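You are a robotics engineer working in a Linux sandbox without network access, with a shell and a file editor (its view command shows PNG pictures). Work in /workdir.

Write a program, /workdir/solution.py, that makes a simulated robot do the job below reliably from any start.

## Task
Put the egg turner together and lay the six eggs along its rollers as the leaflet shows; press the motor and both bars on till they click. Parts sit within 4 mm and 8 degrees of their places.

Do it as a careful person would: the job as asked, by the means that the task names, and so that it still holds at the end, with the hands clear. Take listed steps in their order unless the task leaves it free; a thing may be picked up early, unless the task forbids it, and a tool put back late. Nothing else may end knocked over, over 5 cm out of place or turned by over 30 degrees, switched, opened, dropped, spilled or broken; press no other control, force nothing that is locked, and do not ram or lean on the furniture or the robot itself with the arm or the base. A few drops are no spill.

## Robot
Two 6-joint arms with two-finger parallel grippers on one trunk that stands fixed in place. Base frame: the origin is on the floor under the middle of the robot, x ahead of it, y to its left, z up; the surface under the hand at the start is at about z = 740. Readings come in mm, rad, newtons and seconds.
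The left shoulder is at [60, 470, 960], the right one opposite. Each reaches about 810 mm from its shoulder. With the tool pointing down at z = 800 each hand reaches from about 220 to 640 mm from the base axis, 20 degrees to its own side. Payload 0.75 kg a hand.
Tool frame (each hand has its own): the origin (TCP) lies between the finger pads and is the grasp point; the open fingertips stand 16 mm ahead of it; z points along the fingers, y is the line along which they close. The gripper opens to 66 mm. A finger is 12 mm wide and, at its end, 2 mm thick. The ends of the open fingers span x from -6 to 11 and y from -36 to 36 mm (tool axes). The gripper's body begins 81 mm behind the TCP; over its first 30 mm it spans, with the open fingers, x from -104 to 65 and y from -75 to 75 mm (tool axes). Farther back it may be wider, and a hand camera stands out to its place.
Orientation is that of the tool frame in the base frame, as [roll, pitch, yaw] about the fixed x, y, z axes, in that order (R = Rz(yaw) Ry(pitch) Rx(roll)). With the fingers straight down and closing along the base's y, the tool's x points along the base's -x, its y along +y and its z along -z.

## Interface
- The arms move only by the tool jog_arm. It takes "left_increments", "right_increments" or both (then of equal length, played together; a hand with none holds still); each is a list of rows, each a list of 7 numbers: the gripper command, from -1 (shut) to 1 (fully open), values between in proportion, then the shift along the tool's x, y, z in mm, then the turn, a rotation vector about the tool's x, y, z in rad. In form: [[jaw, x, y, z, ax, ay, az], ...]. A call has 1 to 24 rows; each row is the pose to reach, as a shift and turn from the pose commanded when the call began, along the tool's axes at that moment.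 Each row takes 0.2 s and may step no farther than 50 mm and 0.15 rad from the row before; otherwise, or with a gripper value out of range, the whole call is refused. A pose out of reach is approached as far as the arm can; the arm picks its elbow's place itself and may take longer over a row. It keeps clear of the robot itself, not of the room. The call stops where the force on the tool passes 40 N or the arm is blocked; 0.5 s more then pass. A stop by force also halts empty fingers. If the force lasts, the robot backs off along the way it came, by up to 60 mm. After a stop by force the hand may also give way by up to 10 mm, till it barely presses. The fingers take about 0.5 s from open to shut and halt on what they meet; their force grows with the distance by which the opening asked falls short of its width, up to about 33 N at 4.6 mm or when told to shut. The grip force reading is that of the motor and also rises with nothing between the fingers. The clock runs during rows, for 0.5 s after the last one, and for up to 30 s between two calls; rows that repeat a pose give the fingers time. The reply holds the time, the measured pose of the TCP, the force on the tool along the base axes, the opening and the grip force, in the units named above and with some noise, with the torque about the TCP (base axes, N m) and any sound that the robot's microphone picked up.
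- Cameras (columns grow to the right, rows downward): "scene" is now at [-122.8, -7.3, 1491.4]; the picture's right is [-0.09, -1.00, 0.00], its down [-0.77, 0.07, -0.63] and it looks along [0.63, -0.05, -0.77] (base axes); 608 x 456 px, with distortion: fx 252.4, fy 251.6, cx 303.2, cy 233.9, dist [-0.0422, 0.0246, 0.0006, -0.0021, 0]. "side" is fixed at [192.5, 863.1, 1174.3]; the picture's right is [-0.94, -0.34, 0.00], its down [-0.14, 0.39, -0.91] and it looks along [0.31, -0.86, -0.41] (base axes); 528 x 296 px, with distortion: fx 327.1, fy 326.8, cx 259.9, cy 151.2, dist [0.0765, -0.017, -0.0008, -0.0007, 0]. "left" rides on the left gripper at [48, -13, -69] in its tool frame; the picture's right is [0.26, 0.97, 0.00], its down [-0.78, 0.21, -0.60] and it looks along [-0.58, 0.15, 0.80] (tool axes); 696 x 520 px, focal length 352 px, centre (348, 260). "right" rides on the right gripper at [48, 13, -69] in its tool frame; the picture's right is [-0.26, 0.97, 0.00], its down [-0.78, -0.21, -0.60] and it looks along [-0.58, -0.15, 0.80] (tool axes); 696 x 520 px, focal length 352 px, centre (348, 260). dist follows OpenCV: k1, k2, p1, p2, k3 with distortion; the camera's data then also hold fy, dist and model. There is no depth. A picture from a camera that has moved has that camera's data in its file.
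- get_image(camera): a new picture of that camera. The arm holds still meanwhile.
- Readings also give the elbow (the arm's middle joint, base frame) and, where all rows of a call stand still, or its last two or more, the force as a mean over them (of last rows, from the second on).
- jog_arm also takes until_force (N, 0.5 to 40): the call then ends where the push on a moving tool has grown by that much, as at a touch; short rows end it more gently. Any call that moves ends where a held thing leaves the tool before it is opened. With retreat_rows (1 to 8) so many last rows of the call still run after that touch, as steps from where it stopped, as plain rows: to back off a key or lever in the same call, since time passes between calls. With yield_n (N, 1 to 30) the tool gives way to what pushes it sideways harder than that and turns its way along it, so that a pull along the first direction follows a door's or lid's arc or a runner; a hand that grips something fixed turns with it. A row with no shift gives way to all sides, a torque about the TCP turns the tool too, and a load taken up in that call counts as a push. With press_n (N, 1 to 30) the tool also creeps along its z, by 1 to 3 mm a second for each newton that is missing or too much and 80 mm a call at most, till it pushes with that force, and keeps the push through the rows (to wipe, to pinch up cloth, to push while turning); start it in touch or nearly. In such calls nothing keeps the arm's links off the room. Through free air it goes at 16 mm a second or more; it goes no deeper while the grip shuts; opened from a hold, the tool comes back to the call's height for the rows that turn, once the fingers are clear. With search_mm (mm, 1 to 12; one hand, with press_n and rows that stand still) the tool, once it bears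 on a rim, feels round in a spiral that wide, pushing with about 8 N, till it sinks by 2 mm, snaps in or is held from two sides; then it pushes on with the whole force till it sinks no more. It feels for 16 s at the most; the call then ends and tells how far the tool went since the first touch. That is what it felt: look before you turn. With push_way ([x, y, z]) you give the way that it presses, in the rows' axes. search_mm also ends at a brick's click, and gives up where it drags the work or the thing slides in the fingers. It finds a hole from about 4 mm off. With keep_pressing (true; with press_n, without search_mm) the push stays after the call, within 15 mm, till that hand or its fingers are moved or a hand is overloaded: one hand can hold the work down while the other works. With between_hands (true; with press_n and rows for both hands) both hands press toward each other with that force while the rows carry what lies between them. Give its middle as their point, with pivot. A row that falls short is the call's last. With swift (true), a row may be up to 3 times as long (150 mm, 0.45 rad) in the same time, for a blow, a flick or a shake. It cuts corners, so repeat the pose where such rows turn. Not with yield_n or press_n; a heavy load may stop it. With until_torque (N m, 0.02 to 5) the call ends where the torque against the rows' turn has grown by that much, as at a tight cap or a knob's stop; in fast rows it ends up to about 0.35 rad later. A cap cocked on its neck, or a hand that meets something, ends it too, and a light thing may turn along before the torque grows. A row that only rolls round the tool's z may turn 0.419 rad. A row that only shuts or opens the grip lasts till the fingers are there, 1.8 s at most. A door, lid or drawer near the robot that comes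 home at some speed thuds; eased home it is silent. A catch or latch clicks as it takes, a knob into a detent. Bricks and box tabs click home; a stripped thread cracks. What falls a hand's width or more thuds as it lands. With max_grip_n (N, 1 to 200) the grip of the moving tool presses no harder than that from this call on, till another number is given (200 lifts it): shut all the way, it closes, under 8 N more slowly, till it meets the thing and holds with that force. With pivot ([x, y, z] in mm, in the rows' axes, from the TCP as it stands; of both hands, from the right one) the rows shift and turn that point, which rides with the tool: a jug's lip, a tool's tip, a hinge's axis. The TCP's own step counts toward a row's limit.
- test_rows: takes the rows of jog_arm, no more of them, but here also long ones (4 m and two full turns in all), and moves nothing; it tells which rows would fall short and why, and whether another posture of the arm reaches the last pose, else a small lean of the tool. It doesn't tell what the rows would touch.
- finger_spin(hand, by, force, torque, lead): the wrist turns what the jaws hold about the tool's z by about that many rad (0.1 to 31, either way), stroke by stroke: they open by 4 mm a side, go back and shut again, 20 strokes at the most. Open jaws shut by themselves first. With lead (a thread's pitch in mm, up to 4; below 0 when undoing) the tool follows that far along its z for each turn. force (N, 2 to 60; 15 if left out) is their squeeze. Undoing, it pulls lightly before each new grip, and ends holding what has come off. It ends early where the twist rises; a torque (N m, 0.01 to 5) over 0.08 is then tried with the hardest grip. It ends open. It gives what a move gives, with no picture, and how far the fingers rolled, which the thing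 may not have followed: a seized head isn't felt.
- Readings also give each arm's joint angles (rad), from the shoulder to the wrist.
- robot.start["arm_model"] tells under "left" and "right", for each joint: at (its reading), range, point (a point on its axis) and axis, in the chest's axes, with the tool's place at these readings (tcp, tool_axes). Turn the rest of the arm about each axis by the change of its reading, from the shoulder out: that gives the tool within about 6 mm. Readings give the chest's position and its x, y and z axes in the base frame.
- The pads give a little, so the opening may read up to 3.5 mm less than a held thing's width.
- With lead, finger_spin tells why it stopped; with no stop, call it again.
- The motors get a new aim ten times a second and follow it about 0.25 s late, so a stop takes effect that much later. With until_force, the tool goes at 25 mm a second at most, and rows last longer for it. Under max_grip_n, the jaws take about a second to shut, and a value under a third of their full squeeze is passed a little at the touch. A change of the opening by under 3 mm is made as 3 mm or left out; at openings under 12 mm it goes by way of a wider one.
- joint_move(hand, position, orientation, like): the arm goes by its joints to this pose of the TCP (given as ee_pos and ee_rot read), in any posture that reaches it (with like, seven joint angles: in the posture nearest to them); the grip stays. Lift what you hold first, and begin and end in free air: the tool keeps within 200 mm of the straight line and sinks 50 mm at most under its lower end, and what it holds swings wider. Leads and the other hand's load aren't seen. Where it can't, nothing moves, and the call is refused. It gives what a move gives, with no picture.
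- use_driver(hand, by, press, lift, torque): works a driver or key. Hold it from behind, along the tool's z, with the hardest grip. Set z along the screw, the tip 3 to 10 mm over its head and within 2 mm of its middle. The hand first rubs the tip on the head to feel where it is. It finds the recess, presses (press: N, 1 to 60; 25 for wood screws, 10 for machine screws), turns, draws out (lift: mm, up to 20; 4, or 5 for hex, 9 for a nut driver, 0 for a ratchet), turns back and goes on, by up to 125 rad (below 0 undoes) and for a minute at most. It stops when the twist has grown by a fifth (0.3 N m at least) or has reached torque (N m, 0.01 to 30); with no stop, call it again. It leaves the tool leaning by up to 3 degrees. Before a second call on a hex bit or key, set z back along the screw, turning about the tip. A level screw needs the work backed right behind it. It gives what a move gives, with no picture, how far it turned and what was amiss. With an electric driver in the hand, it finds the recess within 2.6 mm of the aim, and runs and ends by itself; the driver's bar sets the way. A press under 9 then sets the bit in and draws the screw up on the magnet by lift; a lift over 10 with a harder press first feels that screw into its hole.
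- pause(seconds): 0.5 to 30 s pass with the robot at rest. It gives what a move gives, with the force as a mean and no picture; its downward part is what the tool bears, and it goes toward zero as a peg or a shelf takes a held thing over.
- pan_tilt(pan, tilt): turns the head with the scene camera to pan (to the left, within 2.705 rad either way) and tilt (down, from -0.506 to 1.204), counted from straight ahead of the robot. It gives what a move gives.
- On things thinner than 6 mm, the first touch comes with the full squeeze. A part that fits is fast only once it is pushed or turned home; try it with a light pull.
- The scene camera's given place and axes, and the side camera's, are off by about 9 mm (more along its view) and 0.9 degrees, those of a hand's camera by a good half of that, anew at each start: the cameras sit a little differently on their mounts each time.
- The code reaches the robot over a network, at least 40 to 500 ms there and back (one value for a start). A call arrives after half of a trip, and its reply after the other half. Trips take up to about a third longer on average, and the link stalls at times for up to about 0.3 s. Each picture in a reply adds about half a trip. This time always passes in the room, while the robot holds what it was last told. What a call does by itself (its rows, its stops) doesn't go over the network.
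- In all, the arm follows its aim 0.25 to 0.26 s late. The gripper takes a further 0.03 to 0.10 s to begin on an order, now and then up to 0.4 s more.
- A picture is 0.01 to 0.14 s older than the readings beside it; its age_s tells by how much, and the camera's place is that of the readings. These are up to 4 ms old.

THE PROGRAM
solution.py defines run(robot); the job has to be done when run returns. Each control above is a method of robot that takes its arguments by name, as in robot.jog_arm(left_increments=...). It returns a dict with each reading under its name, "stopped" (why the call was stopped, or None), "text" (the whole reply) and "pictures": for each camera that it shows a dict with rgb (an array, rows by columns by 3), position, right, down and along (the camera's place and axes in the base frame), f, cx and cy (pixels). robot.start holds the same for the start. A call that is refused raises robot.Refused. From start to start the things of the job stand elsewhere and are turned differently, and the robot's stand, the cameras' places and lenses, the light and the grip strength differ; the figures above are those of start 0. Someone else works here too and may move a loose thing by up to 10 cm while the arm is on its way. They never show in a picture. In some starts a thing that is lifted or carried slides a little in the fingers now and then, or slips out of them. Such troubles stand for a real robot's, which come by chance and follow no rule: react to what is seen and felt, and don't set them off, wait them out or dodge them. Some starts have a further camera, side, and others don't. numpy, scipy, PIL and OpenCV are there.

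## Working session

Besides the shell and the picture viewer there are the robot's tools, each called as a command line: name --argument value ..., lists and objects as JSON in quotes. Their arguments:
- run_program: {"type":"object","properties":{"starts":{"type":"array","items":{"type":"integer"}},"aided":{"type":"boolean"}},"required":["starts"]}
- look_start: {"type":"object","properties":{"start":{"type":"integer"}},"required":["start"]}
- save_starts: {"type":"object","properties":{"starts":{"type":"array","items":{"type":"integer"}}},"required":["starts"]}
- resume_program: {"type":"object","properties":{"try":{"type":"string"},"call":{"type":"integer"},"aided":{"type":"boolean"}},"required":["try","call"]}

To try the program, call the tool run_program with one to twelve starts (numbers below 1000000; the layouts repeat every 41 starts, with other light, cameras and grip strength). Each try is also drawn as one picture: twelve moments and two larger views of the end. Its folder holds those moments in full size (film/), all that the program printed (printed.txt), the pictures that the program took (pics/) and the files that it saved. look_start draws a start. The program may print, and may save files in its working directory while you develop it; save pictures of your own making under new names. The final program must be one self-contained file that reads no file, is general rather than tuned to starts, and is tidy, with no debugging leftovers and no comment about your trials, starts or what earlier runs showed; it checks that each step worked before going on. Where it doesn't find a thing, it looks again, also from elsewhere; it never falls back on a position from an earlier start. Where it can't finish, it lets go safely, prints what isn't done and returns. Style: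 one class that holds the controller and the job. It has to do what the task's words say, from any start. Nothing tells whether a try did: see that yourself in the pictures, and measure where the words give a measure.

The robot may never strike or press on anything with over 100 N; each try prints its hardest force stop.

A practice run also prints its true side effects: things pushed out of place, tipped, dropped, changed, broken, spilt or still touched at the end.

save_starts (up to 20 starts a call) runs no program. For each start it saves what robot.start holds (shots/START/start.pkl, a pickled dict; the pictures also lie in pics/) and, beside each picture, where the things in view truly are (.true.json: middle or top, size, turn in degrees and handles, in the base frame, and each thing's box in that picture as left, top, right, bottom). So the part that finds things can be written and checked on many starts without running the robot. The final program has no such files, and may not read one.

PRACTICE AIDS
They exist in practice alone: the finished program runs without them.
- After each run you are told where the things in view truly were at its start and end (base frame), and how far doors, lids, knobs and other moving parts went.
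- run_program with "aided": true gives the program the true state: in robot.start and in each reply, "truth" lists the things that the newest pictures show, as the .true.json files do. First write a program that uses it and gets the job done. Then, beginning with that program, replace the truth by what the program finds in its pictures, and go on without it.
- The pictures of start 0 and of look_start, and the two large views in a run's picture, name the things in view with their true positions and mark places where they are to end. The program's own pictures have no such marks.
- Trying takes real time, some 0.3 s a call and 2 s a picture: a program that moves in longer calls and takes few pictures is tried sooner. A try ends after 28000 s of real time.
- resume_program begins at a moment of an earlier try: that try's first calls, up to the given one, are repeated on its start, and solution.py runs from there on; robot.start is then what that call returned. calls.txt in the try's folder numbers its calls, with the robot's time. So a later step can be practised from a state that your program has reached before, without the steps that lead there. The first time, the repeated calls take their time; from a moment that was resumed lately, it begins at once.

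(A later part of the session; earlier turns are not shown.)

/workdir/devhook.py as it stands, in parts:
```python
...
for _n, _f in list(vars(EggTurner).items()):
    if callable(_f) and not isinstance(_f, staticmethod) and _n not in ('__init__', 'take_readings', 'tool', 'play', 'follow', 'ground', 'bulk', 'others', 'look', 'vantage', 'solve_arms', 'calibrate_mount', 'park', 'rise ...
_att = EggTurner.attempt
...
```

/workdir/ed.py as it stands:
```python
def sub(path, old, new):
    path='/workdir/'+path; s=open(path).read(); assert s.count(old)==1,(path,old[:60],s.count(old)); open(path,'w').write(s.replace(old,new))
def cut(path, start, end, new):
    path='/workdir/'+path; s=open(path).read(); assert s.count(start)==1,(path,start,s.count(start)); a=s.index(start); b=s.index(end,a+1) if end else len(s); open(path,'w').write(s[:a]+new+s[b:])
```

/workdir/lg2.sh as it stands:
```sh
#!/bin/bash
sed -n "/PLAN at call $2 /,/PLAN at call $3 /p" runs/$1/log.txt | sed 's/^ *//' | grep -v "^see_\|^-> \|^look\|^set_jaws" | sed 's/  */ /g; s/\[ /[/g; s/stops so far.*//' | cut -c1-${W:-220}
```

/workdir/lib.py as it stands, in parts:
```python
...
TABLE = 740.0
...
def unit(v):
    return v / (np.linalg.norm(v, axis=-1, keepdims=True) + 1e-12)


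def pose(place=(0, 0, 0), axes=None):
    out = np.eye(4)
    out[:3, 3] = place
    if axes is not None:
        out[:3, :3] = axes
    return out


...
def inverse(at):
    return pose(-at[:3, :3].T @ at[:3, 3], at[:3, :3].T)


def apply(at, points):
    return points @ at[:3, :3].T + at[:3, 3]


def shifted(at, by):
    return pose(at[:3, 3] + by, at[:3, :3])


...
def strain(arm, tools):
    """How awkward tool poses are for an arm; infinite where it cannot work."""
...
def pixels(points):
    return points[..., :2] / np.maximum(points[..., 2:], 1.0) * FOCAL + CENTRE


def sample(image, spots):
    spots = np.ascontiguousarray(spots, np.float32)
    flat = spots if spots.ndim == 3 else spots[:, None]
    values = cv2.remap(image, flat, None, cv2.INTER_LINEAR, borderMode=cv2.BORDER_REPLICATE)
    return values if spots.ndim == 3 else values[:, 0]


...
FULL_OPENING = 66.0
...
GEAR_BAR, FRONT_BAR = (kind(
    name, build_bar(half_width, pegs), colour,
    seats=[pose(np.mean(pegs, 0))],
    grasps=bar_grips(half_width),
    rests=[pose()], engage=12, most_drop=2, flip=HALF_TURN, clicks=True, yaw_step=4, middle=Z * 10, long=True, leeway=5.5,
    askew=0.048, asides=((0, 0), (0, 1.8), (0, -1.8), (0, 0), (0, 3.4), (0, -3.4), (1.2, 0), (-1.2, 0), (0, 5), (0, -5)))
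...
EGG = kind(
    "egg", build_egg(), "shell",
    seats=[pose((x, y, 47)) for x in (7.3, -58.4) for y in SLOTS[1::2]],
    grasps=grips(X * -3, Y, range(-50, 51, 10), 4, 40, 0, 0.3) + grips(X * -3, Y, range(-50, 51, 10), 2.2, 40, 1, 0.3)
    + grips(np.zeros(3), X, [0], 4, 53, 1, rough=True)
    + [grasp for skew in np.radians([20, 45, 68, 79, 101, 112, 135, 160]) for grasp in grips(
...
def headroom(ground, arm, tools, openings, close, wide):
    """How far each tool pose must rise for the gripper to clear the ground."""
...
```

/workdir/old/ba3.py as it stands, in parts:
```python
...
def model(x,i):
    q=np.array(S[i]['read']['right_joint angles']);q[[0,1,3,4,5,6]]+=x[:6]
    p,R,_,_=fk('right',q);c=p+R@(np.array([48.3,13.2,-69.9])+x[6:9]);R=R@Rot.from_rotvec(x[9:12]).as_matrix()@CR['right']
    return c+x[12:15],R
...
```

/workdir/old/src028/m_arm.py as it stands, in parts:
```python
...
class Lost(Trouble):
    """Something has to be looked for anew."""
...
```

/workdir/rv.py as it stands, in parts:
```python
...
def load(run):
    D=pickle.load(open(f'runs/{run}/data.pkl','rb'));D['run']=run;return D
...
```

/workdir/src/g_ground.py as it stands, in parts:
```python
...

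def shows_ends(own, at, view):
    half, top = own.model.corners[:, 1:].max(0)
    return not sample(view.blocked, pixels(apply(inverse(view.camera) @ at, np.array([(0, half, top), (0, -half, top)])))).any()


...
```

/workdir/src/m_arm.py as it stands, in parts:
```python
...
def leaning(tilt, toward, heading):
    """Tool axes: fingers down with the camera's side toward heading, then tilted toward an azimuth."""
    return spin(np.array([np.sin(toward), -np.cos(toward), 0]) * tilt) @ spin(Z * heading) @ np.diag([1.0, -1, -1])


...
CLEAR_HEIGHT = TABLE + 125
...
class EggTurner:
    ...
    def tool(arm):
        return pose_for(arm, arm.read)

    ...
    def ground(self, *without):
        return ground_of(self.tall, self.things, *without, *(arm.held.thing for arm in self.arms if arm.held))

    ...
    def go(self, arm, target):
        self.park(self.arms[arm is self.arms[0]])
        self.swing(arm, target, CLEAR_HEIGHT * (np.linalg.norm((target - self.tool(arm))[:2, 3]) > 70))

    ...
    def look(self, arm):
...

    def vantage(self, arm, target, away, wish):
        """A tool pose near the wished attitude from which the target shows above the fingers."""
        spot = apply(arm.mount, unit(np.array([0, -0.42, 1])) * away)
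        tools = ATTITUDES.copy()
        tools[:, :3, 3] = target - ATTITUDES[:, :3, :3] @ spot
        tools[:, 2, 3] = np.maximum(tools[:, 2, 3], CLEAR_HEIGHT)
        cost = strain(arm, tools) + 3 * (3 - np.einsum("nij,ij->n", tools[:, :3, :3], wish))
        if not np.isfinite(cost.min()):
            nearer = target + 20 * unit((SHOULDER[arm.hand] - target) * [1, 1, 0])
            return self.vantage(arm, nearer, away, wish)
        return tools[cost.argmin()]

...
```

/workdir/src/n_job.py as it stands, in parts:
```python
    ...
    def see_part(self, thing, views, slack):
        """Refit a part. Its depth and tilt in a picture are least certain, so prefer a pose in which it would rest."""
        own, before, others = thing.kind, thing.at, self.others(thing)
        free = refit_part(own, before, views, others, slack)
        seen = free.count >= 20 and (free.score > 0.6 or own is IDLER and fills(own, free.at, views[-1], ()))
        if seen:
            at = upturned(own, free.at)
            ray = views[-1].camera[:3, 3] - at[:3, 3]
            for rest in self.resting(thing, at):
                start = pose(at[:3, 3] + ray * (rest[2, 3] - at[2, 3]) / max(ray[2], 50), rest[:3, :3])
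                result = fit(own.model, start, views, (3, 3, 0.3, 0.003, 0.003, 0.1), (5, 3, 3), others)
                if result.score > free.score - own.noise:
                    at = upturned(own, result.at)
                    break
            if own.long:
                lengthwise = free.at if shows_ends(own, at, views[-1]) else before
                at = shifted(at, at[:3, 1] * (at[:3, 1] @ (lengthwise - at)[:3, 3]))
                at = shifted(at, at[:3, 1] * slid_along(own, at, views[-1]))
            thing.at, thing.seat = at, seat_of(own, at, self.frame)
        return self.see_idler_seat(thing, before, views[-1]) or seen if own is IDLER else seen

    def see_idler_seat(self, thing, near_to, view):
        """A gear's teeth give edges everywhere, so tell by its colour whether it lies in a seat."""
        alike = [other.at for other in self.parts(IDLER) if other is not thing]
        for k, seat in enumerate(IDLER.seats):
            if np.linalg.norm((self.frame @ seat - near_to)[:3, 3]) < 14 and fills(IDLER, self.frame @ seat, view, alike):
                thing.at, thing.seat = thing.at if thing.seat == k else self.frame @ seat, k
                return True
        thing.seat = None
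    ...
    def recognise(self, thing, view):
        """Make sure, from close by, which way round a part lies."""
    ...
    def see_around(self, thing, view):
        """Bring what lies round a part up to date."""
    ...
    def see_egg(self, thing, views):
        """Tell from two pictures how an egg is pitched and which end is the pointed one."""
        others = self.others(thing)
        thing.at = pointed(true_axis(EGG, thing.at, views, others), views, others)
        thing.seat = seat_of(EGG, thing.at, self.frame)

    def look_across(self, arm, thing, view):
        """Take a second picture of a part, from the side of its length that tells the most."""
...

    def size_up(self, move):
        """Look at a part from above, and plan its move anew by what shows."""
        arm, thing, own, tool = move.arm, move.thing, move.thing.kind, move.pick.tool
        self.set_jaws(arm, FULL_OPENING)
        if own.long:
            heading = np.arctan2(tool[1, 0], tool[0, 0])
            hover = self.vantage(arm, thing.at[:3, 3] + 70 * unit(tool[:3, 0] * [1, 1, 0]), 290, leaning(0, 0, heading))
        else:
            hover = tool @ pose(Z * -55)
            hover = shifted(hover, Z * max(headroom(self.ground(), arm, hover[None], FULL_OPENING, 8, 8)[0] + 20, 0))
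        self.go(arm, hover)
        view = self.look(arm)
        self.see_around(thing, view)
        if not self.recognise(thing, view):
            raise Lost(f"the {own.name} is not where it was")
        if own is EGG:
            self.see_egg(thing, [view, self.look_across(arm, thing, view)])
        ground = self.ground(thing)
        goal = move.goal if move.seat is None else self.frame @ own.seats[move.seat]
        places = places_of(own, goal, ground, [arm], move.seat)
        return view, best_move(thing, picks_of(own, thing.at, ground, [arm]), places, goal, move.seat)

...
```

```bash
cd /workdir; cat > e1.py <<'E'
from ed import *
sub('src/m_arm.py','''    def vantage(self, arm, target, away, wish):''','''    def vantage(self, arm, target, away, wish, lowest=CLEAR_HEIGHT):''')
sub('src/m_arm.py','np.maximum(tools[:, 2, 3], CLEAR_HEIGHT)','np.maximum(tools[:, 2, 3], lowest)')
sub('src/m_arm.py','return self.vantage(arm, nearer, away, wish)','return self.vantage(arm, nearer, away, wish, lowest)')
sub('src/g_ground.py','''def shows_ends(own, at, view):
    half, top = own.model.corners[:, 1:].max(0)
    return not sample(view.blocked, pixels(apply(inverse(view.camera) @ at, np.array([(0, half, top), (0, -half, top)])))).any()
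''','''def ends_of(own, at):
    half, top = own.model.corners[:, 1:].max(0)
    return apply(at, np.array([(0, half, top), (0, -half, top)]))


def shows_ends(own, at, view):
    """Whether a picture tells where a bar lies along its length: by both its ends, or by one that is seen steeply."""
    ends = ends_of(own, at)
    ahead = apply(inverse(view.camera), ends)
    shown = (sample(view.blocked, pixels(ahead)) == 0) & (ahead[:, 2] > 10)
    return shown.all() or (shown & (unit(view.camera[:3, 3] - ends)[:, 2] > 0.85)).any()
''')
sub('src/n_job.py','''        if own.long:
            heading = np.arctan2(tool[1, 0], tool[0, 0])
            hover = self.vantage(arm, thing.at[:3, 3] + 70 * unit(tool[:3, 0] * [1, 1, 0]), 290, leaning(0, 0, heading))
        else:
            hover = tool @ pose(Z * -55)
            hover = shifted(hover, Z * max(headroom(self.ground(), arm, hover[None], FULL_OPENING, 8, 8)[0] + 20, 0))
        self.go(arm, hover)
        view = self.look(arm)
        self.see_around(thing, view)
        if not self.recognise(thing, view):
            raise Lost(f"the {own.name} is not where it was")
        if own is EGG:
            self.see_egg(thing, [view, self.look_across(arm, thing, view)])
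''','''        level = leaning(0, 0, np.arctan2(tool[1, 0], tool[0, 0]))
        view = self.look_from(arm, self.vantage(arm, thing.at[:3, 3] + 70 * level[:, 0], 290, level) if own.long
                              else tool @ pose(Z * -55))
        self.see_around(thing, view)
        if not self.recognise(thing, view):
            raise Lost(f"the {own.name} is not where it was")
        if own is EGG:
            self.see_egg(thing, [view, self.look_across(arm, thing, view)])
        if own.long:
            over_ends = [self.vantage(arm, end, 125, level, TABLE) for end in ends_of(own, thing.at)]
            nearest = min(over_ends, key=lambda at: strain(arm, at) + np.linalg.norm((at - tool)[:3, 3]) / 50)
            self.see_part(thing, [self.look_from(arm, nearest)], 4)
''')
sub('src/n_job.py','''    def size_up(self, move):''','''    def look_from(self, arm, tool):
        """Take a picture with the open hand at a pose, or as far above it as keeps it well clear."""
        self.go(arm, shifted(tool, Z * max(headroom(self.ground(), arm, tool[None], FULL_OPENING, 8, 8)[0] + 20, 0)))
        return self.look(arm)

    def size_up(self, move):''')
E
python e1.py && python build.py dev; sed -i "s/'size_up', 'see_around'/'size_up', 'look_from', 'see_around'/" devhook.py; python build.py dev; ./lg2.sh 037_start24 470 563 | grep "line_up\|^lower\|refit\|SEEN\|SLID" | cut -c1-150 | head -30
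```

```text
refit F100 wide bar V92 s1.00 n376 [0.1 -0. -0.5] [0.1 2.6 -0. ]
refit F101 wide bar V92 s1.00 n376 [0.1 -0. -0.5] [0.1 2.6 -0. ]
SEEN True wide bar[285.3 -98.1 740.1] x [1.0, 0.0, -0.0] seat None TRUE [284, -96, 747] yaw -90 tilt 0
refit F102 wide bar V93 s1.00 n254 [-0.3 -0.6 1.8] [0.2 0.3 0.1]
SEEN True wide bar[285.2 -98.1 740.7] x [1.0, 0.0, -0.0] seat None TRUE [284, -96, 747] yaw -90 tilt 0
line_up right <[285.2 -91.9 772.6] t9> [[3.5 0. 16. ]] 1.00 (t=1224)
lower right <[285.2 -91.9 761.2] t9> (t=1226)
refit F103 wide bar V94 s1.00 n218 [-0.1 -1. 1.4] [0.1 0.4 0.1]
refit F104 wide bar V95 s0.98 n221 [-0.1 -1.4 -0.6] [0.4 -0.1 -0.1]
refit F105 wide bar V96 s0.95 n220 [0.1 0.8 0.2] [0.2 -0.1 -0. ]
line_up right <[526.1 -105.1 816.8] t9> arr 0.70 (t=1250)
lower right <[526.1 -105.1 804.3] t9> (t=1254)
refit F106 wide bar V97 s0.99 n221 [-0. 0.6 0.1] [-0.3 -0. -0. ]
line_up right <[526.2 -103.4 816.7] t9> arr 0.70 (t=1260)
lower right <[526.2 -103.4 804.2] t9> (t=1267)
refit F107 wide bar V98 s0.99 n221 [0. 0.5 0.1] [-0.2 -0. -0. ]
line_up right <[526.2 -107. 816.6] t9> arr 0.70 (t=1273)
lower right <[526.2 -107. 804.1] t9> (t=1276)
refit F108 wide bar V99 s1.00 n222 [-0. 0.4 -0.1] [0.2 0.1 0. ]
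refit F109 wide bar V100 s1.00 n220 [0.1 0.8 0.2] [0. -0.1 0. ]
line_up right <[526.4 -105. 816.5] t9> arr 0.70 (t=1287)
lower right <[526.4 -105. 804. ] t9> (t=1292)
refit F110 wide bar V101 s0.96 n220 [-0. 0.3 0. ] [-0.3 -0.1 -0.1]
line_up right <[526.4 -101.7 816.5] t9> arr 0.70 (t=1299)
lower right <[526.4 -101.7 804. ] t9> (t=1306)
refit F111 wide bar V102 s0.97 n222 [-0. 0.2 0. ] [-0.3 0. -0. ]
line_up right <[526.5 -108.5 816.5] t10> arr 0.70 (t=1312)
lower right <[526.5 -108.5 804. ] t10> (t=1318)
refit F112 wide bar V103 s0.99 n264 [-0. -0.3 1.9] [0.3 -0.1 -0.1]
SEEN True wide bar[526.2 -101.1 784.5] x [1.0, -0.01, 0.0] seat 0 TRUE [525, -99, 793] yaw 90 tilt 0
```

```bash
cd /workdir; cat > t14.py <<'E'
from rv import *
import glob,os
np.set_printoptions(precision=1,suppress=True,linewidth=200)
for r in sorted(glob.glob(sys.argv[1])):
    D=load(os.path.basename(r));V=D['views']
    fin=[t for t in V[-1]['truth'] if 'wide' in t['name']]
    ns=[n for n,v in enumerate(V) if v['held']=='wide bar']
    if not ns: continue
    after=V[min(ns[-1]+4,len(V)-1)]
    tb=lambda v:[np.array(t['centre']) for t in v['truth'] if 'wide' in t['name']][0]
    mb=lambda v:[t['at'][:3,3] for t in v['things'] if t['kind']=='wide bar'][0]
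    try: off=(V[ns[-1]]['things'][0]['at']@GEAR_BAR.seats[0])[1,3]-tb(after)[1]
    except: continue
    print(D['run'],V[ns[0]]['hand'][0],'off %.1f'%off,'pick %.1f'%(mb(V[ns[0]-1])[1]-tb(V[ns[0]-1])[1]-off),'held',np.array([mb(V[n])[1]-tb(V[n])[1]-off for n in ns]),'x0',mb(V[ns[0]])[:2].round())
E
python t14.py 'runs/03[5-7]*'
```

```text
035_start1 r off -5.5 pick 1.6 held [2.  0.7 2.6] x0 [ 313. -180.]
035_start11 l off -2.5 pick 0.9 held [ 0.7 -0.1  0.3] x0 [295.  11.]
035_start13 r off 1.9 pick -1.7 held [-1.8 -0.8 -0.2 -0.3 -0.4] x0 [291. -94.]
035_start15 r off 1.4 pick 0.2 held [-0.2  1.8  1.7] x0 [ 272. -101.]
035_start29 r off 2.8 pick -1.2 held [-0.9 -0.2 -0.4  0.5  0.2  0. ] x0 [309.  20.]
035_start5 r off -2.1 pick 0.5 held [0.6 0.1 1.1 1.  1.3] x0 [281.  11.]
035_start6 r off -0.8 pick 0.0 held [0.3 0.1 0.8] x0 [ 316. -188.]
036_start12 l off 0.5 pick -0.3 held [0.2 0.2 0.6] x0 [295.  10.]
036_start16 r off -2.5 pick 0.2 held [-0.4 -0.  -0.1] x0 [297. -95.]
036_start17 l off 3.0 pick -1.1 held [-1.  -0.1 -0.5] x0 [271. -35.]
036_start18 r off -3.2 pick 1.3 held [ 0.4 -1.2 -1.5] x0 [300. -91.]
036_start22 r off -3.8 pick 1.6 held [ 1.7 -0.1 -0.3 -0.6 -0.4  0.  -0.6] x0 [ 243. -127.]
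036_start23 r off 3.6 pick -1.4 held [-1.5 -0.7 -0.8] x0 [ 293. -104.]
036_start8 r off -2.8 pick 1.0 held [1.  0.1 0.9] x0 [289. -77.]
037_start20 l off 1.3 pick -0.1 held [-0.  1.  1.] x0 [307.  16.]
037_start23 r off 3.3 pick -1.2 held [-1.6 -0.3 -0.3 -0.8 -0.7] x0 [ 293. -104.]
037_start24 r off -2.1 pick 0.1 held [ 0.2 -0.6 -2.5 -3.2 -3.2 -2.9 -2.3 -3.  -2.6] x0 [286. -98.]
037_start25 r off 3.1 pick -3.2 held [-2.9 -0.1  0.4] x0 [ 282. -106.]
037_start26 r off -2.5 pick 1.7 held [ 2.2 -0.8 -1.5 -0.2 -0.2] x0 [ 305. -122.]
037_start27 l off -3.2 pick 1.6 held [ 1.8  0.1 -0.   0.4] x0 [296.  17.]
037_start28 l off 4.6 pick -3.3 held [-2.6 -0.7 -1.8  0.5  0.5  0.5] x0 [233.   5.]
037_start30 l off 4.3 pick -1.9 held [-2.   1.7  2.1  1.7] x0 [295. -59.]
```

```bash
cd /workdir && ls && wc -l src/*.py && df -h . | tail -1
```

```text
__pycache__
a.txt
b.txt
ba1.py
ba3.pkl
bk.py
bk2.py
build.py
cal1.pkl
cal1.py
cal2.py
cal3.py
cf.py
cf2.py
ck.py
cs.py
devhook.py
devlib.py
dk.py
dt.py
dv.py
e1.py
ed.py
eg.py
ev.py
exp1.py
exp2.py
fing0.py
fing1.pkl
fing1.py
fing2.pkl
fing2.py
fing3.pkl
fing3.py
fm.py
fr1.pkl
fr1.py
fr2.pkl
fr2.py
fr2b.pkl
fr3.py
fr4.pkl
fr4.py
gb.py
geo.py
hb.py
hs.py
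hs2.py
js1.py
js2.py
js3.py
js4.py
js5.py
kin.py
ld.py
lf.py
lg.sh
lg2.sh
lib.py
md.py
mo.py
mo2.py
mont.py
ms.py
mv.py
nb.py
old
or2.py
or3.py
ortho.py
ov.py
pics
plot.py
pm1.py
pm2.py
pm3.py
pr.py
pt.py
runs
rv.py
s1.pkl
s2.pkl
shots
show.py
sm.py
solution.py
src
st.py
start0
sv.py
sv2.py
sv3.py
t1.py
t10.py
t11.py
t12.py
t13.py
t14.py
t2.py
t3.py
t4.py
t5.py
t6.py
t7.py
t8.py
t9.py
tf.py
th.py
tm.py
tp.py
truth.py
v
why.py
x_probe.py
x_short.py
   161 src/a_math.py
   122 src/b_shape.py
   137 src/c_vision.py
   146 src/d_models.py
    59 src/e_colour.py
   122 src/f_kinds.py
   288 src/g_ground.py
   187 src/h_plan.py
   355 src/m_arm.py
   461 src/n_job.py
     4 src/z_run.py
  2042 total
/dev/vda        252G  9.7G   72G  12% /
```

```bash
cd /workdir && grep -n "def " src/n_job.py src/m_arm.py | head -150
```

```text
src/n_job.py:4:    def parts(self, own):
src/n_job.py:7:    def others(self, thing):
src/n_job.py:10:    def set_frame(self, at):
src/n_job.py:20:    def see_frame(self, view, slack=6):
src/n_job.py:33:    def see_part(self, thing, views, slack):
src/n_job.py:54:    def see_idler_seat(self, thing, near_to, view):
src/n_job.py:64:    def resting(self, thing, at):
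src/n_job.py:79:    def recognise(self, thing, view):
src/n_job.py:93:    def see_around(self, thing, view):
src/n_job.py:95:        def within(other, reach):
src/n_job.py:105:    def see_held(self, arm, view):
src/n_job.py:125:    def see_egg(self, thing, views):
src/n_job.py:131:    def look_across(self, arm, thing, view):
src/n_job.py:137:        def shown(tool):
src/n_job.py:144:    def inspect(self):
src/n_job.py:168:    def overview(self, ahead=35, away=370):
src/n_job.py:182:    def allowed(self):
src/n_job.py:187:    def find_parts(self, views):
src/n_job.py:197:    def survey(self):
src/n_job.py:208:    def draw_up(self, arm, by):
src/n_job.py:212:    def look_from(self, arm, tool):
src/n_job.py:217:    def size_up(self, move):
src/n_job.py:238:    def pick(self, planned):
src/n_job.py:278:    def ways_down(self, arm, goal, ground, seat=None):
src/n_job.py:283:    def way_down(self, arm, goal, seat):
src/n_job.py:289:    def take_aim(self, arm, at_frame):
src/n_job.py:297:    def check_grip(self, arm):
src/n_job.py:303:    def place(self, arm, goal, seat=None):
src/n_job.py:338:    def put_aside(self, arm):
src/n_job.py:344:    def clicked(self):
src/n_job.py:347:    def push_down(self, thing, point):
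src/n_job.py:374:    def press(self, thing):
src/n_job.py:390:    def filled(self, own):
src/n_job.py:393:    def undone(self):
src/n_job.py:397:    def advance(self, own):
src/n_job.py:411:    def free_hands(self):
src/n_job.py:419:    def let_go(self, arm):
src/n_job.py:428:    def attempt(self, step, *arguments):
src/n_job.py:437:    def next_step(self):
src/n_job.py:447:    def work(self):
src/m_arm.py:5:def leaning(tilt, toward, heading):
src/m_arm.py:17:def blind_spots(mount, opening):
src/m_arm.py:21:def sighting(view, target, found):
src/m_arm.py:29:    def __init__(self, robot):
src/m_arm.py:40:    def take_readings(self, reply):
src/m_arm.py:48:    def tool(arm):
src/m_arm.py:51:    def take_command(self, arm):
src/m_arm.py:60:    def play(self, arm, commands, **options):
src/m_arm.py:82:    def follow(self, arm, path, touch=False):
src/m_arm.py:86:        def command_for(joints):
src/m_arm.py:110:    def glide(self, arm, target, speed=12.0, touch=False):
src/m_arm.py:123:    def travel(self, arm, target):
src/m_arm.py:138:    def rise(self, arm, height):
src/m_arm.py:145:    def backed_off(self, arm, at):
src/m_arm.py:150:    def above(self, arm, at, height):
src/m_arm.py:160:    def ground(self, *without):
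src/m_arm.py:163:    def bulk(self, arm):
src/m_arm.py:169:    def swing(self, arm, target, height):
src/m_arm.py:185:    def go(self, arm, target):
src/m_arm.py:189:    def park(self, arm):
src/m_arm.py:194:    def line_up(self, arm, target, points, tolerance):
src/m_arm.py:205:    def lower(self, arm, target):
src/m_arm.py:212:    def set_jaws(self, arm, opening, force=200):
src/m_arm.py:219:    def look(self, arm):
src/m_arm.py:228:    def vantage(self, arm, target, away, wish, lowest=CLEAR_HEIGHT):
src/m_arm.py:242:    def calibrate_mount(self, arm, views):
src/m_arm.py:259:    def find_frame(view, near=None):
src/m_arm.py:271:    def solve_arms(self, sightings):
src/m_arm.py:273:        def adopt(values):
src/m_arm.py:278:        def misses(values):
src/m_arm.py:290:    def calibrate(self):
src/m_arm.py:326:    def correct(views):
src/m_arm.py:332:    def set_up(self):
```

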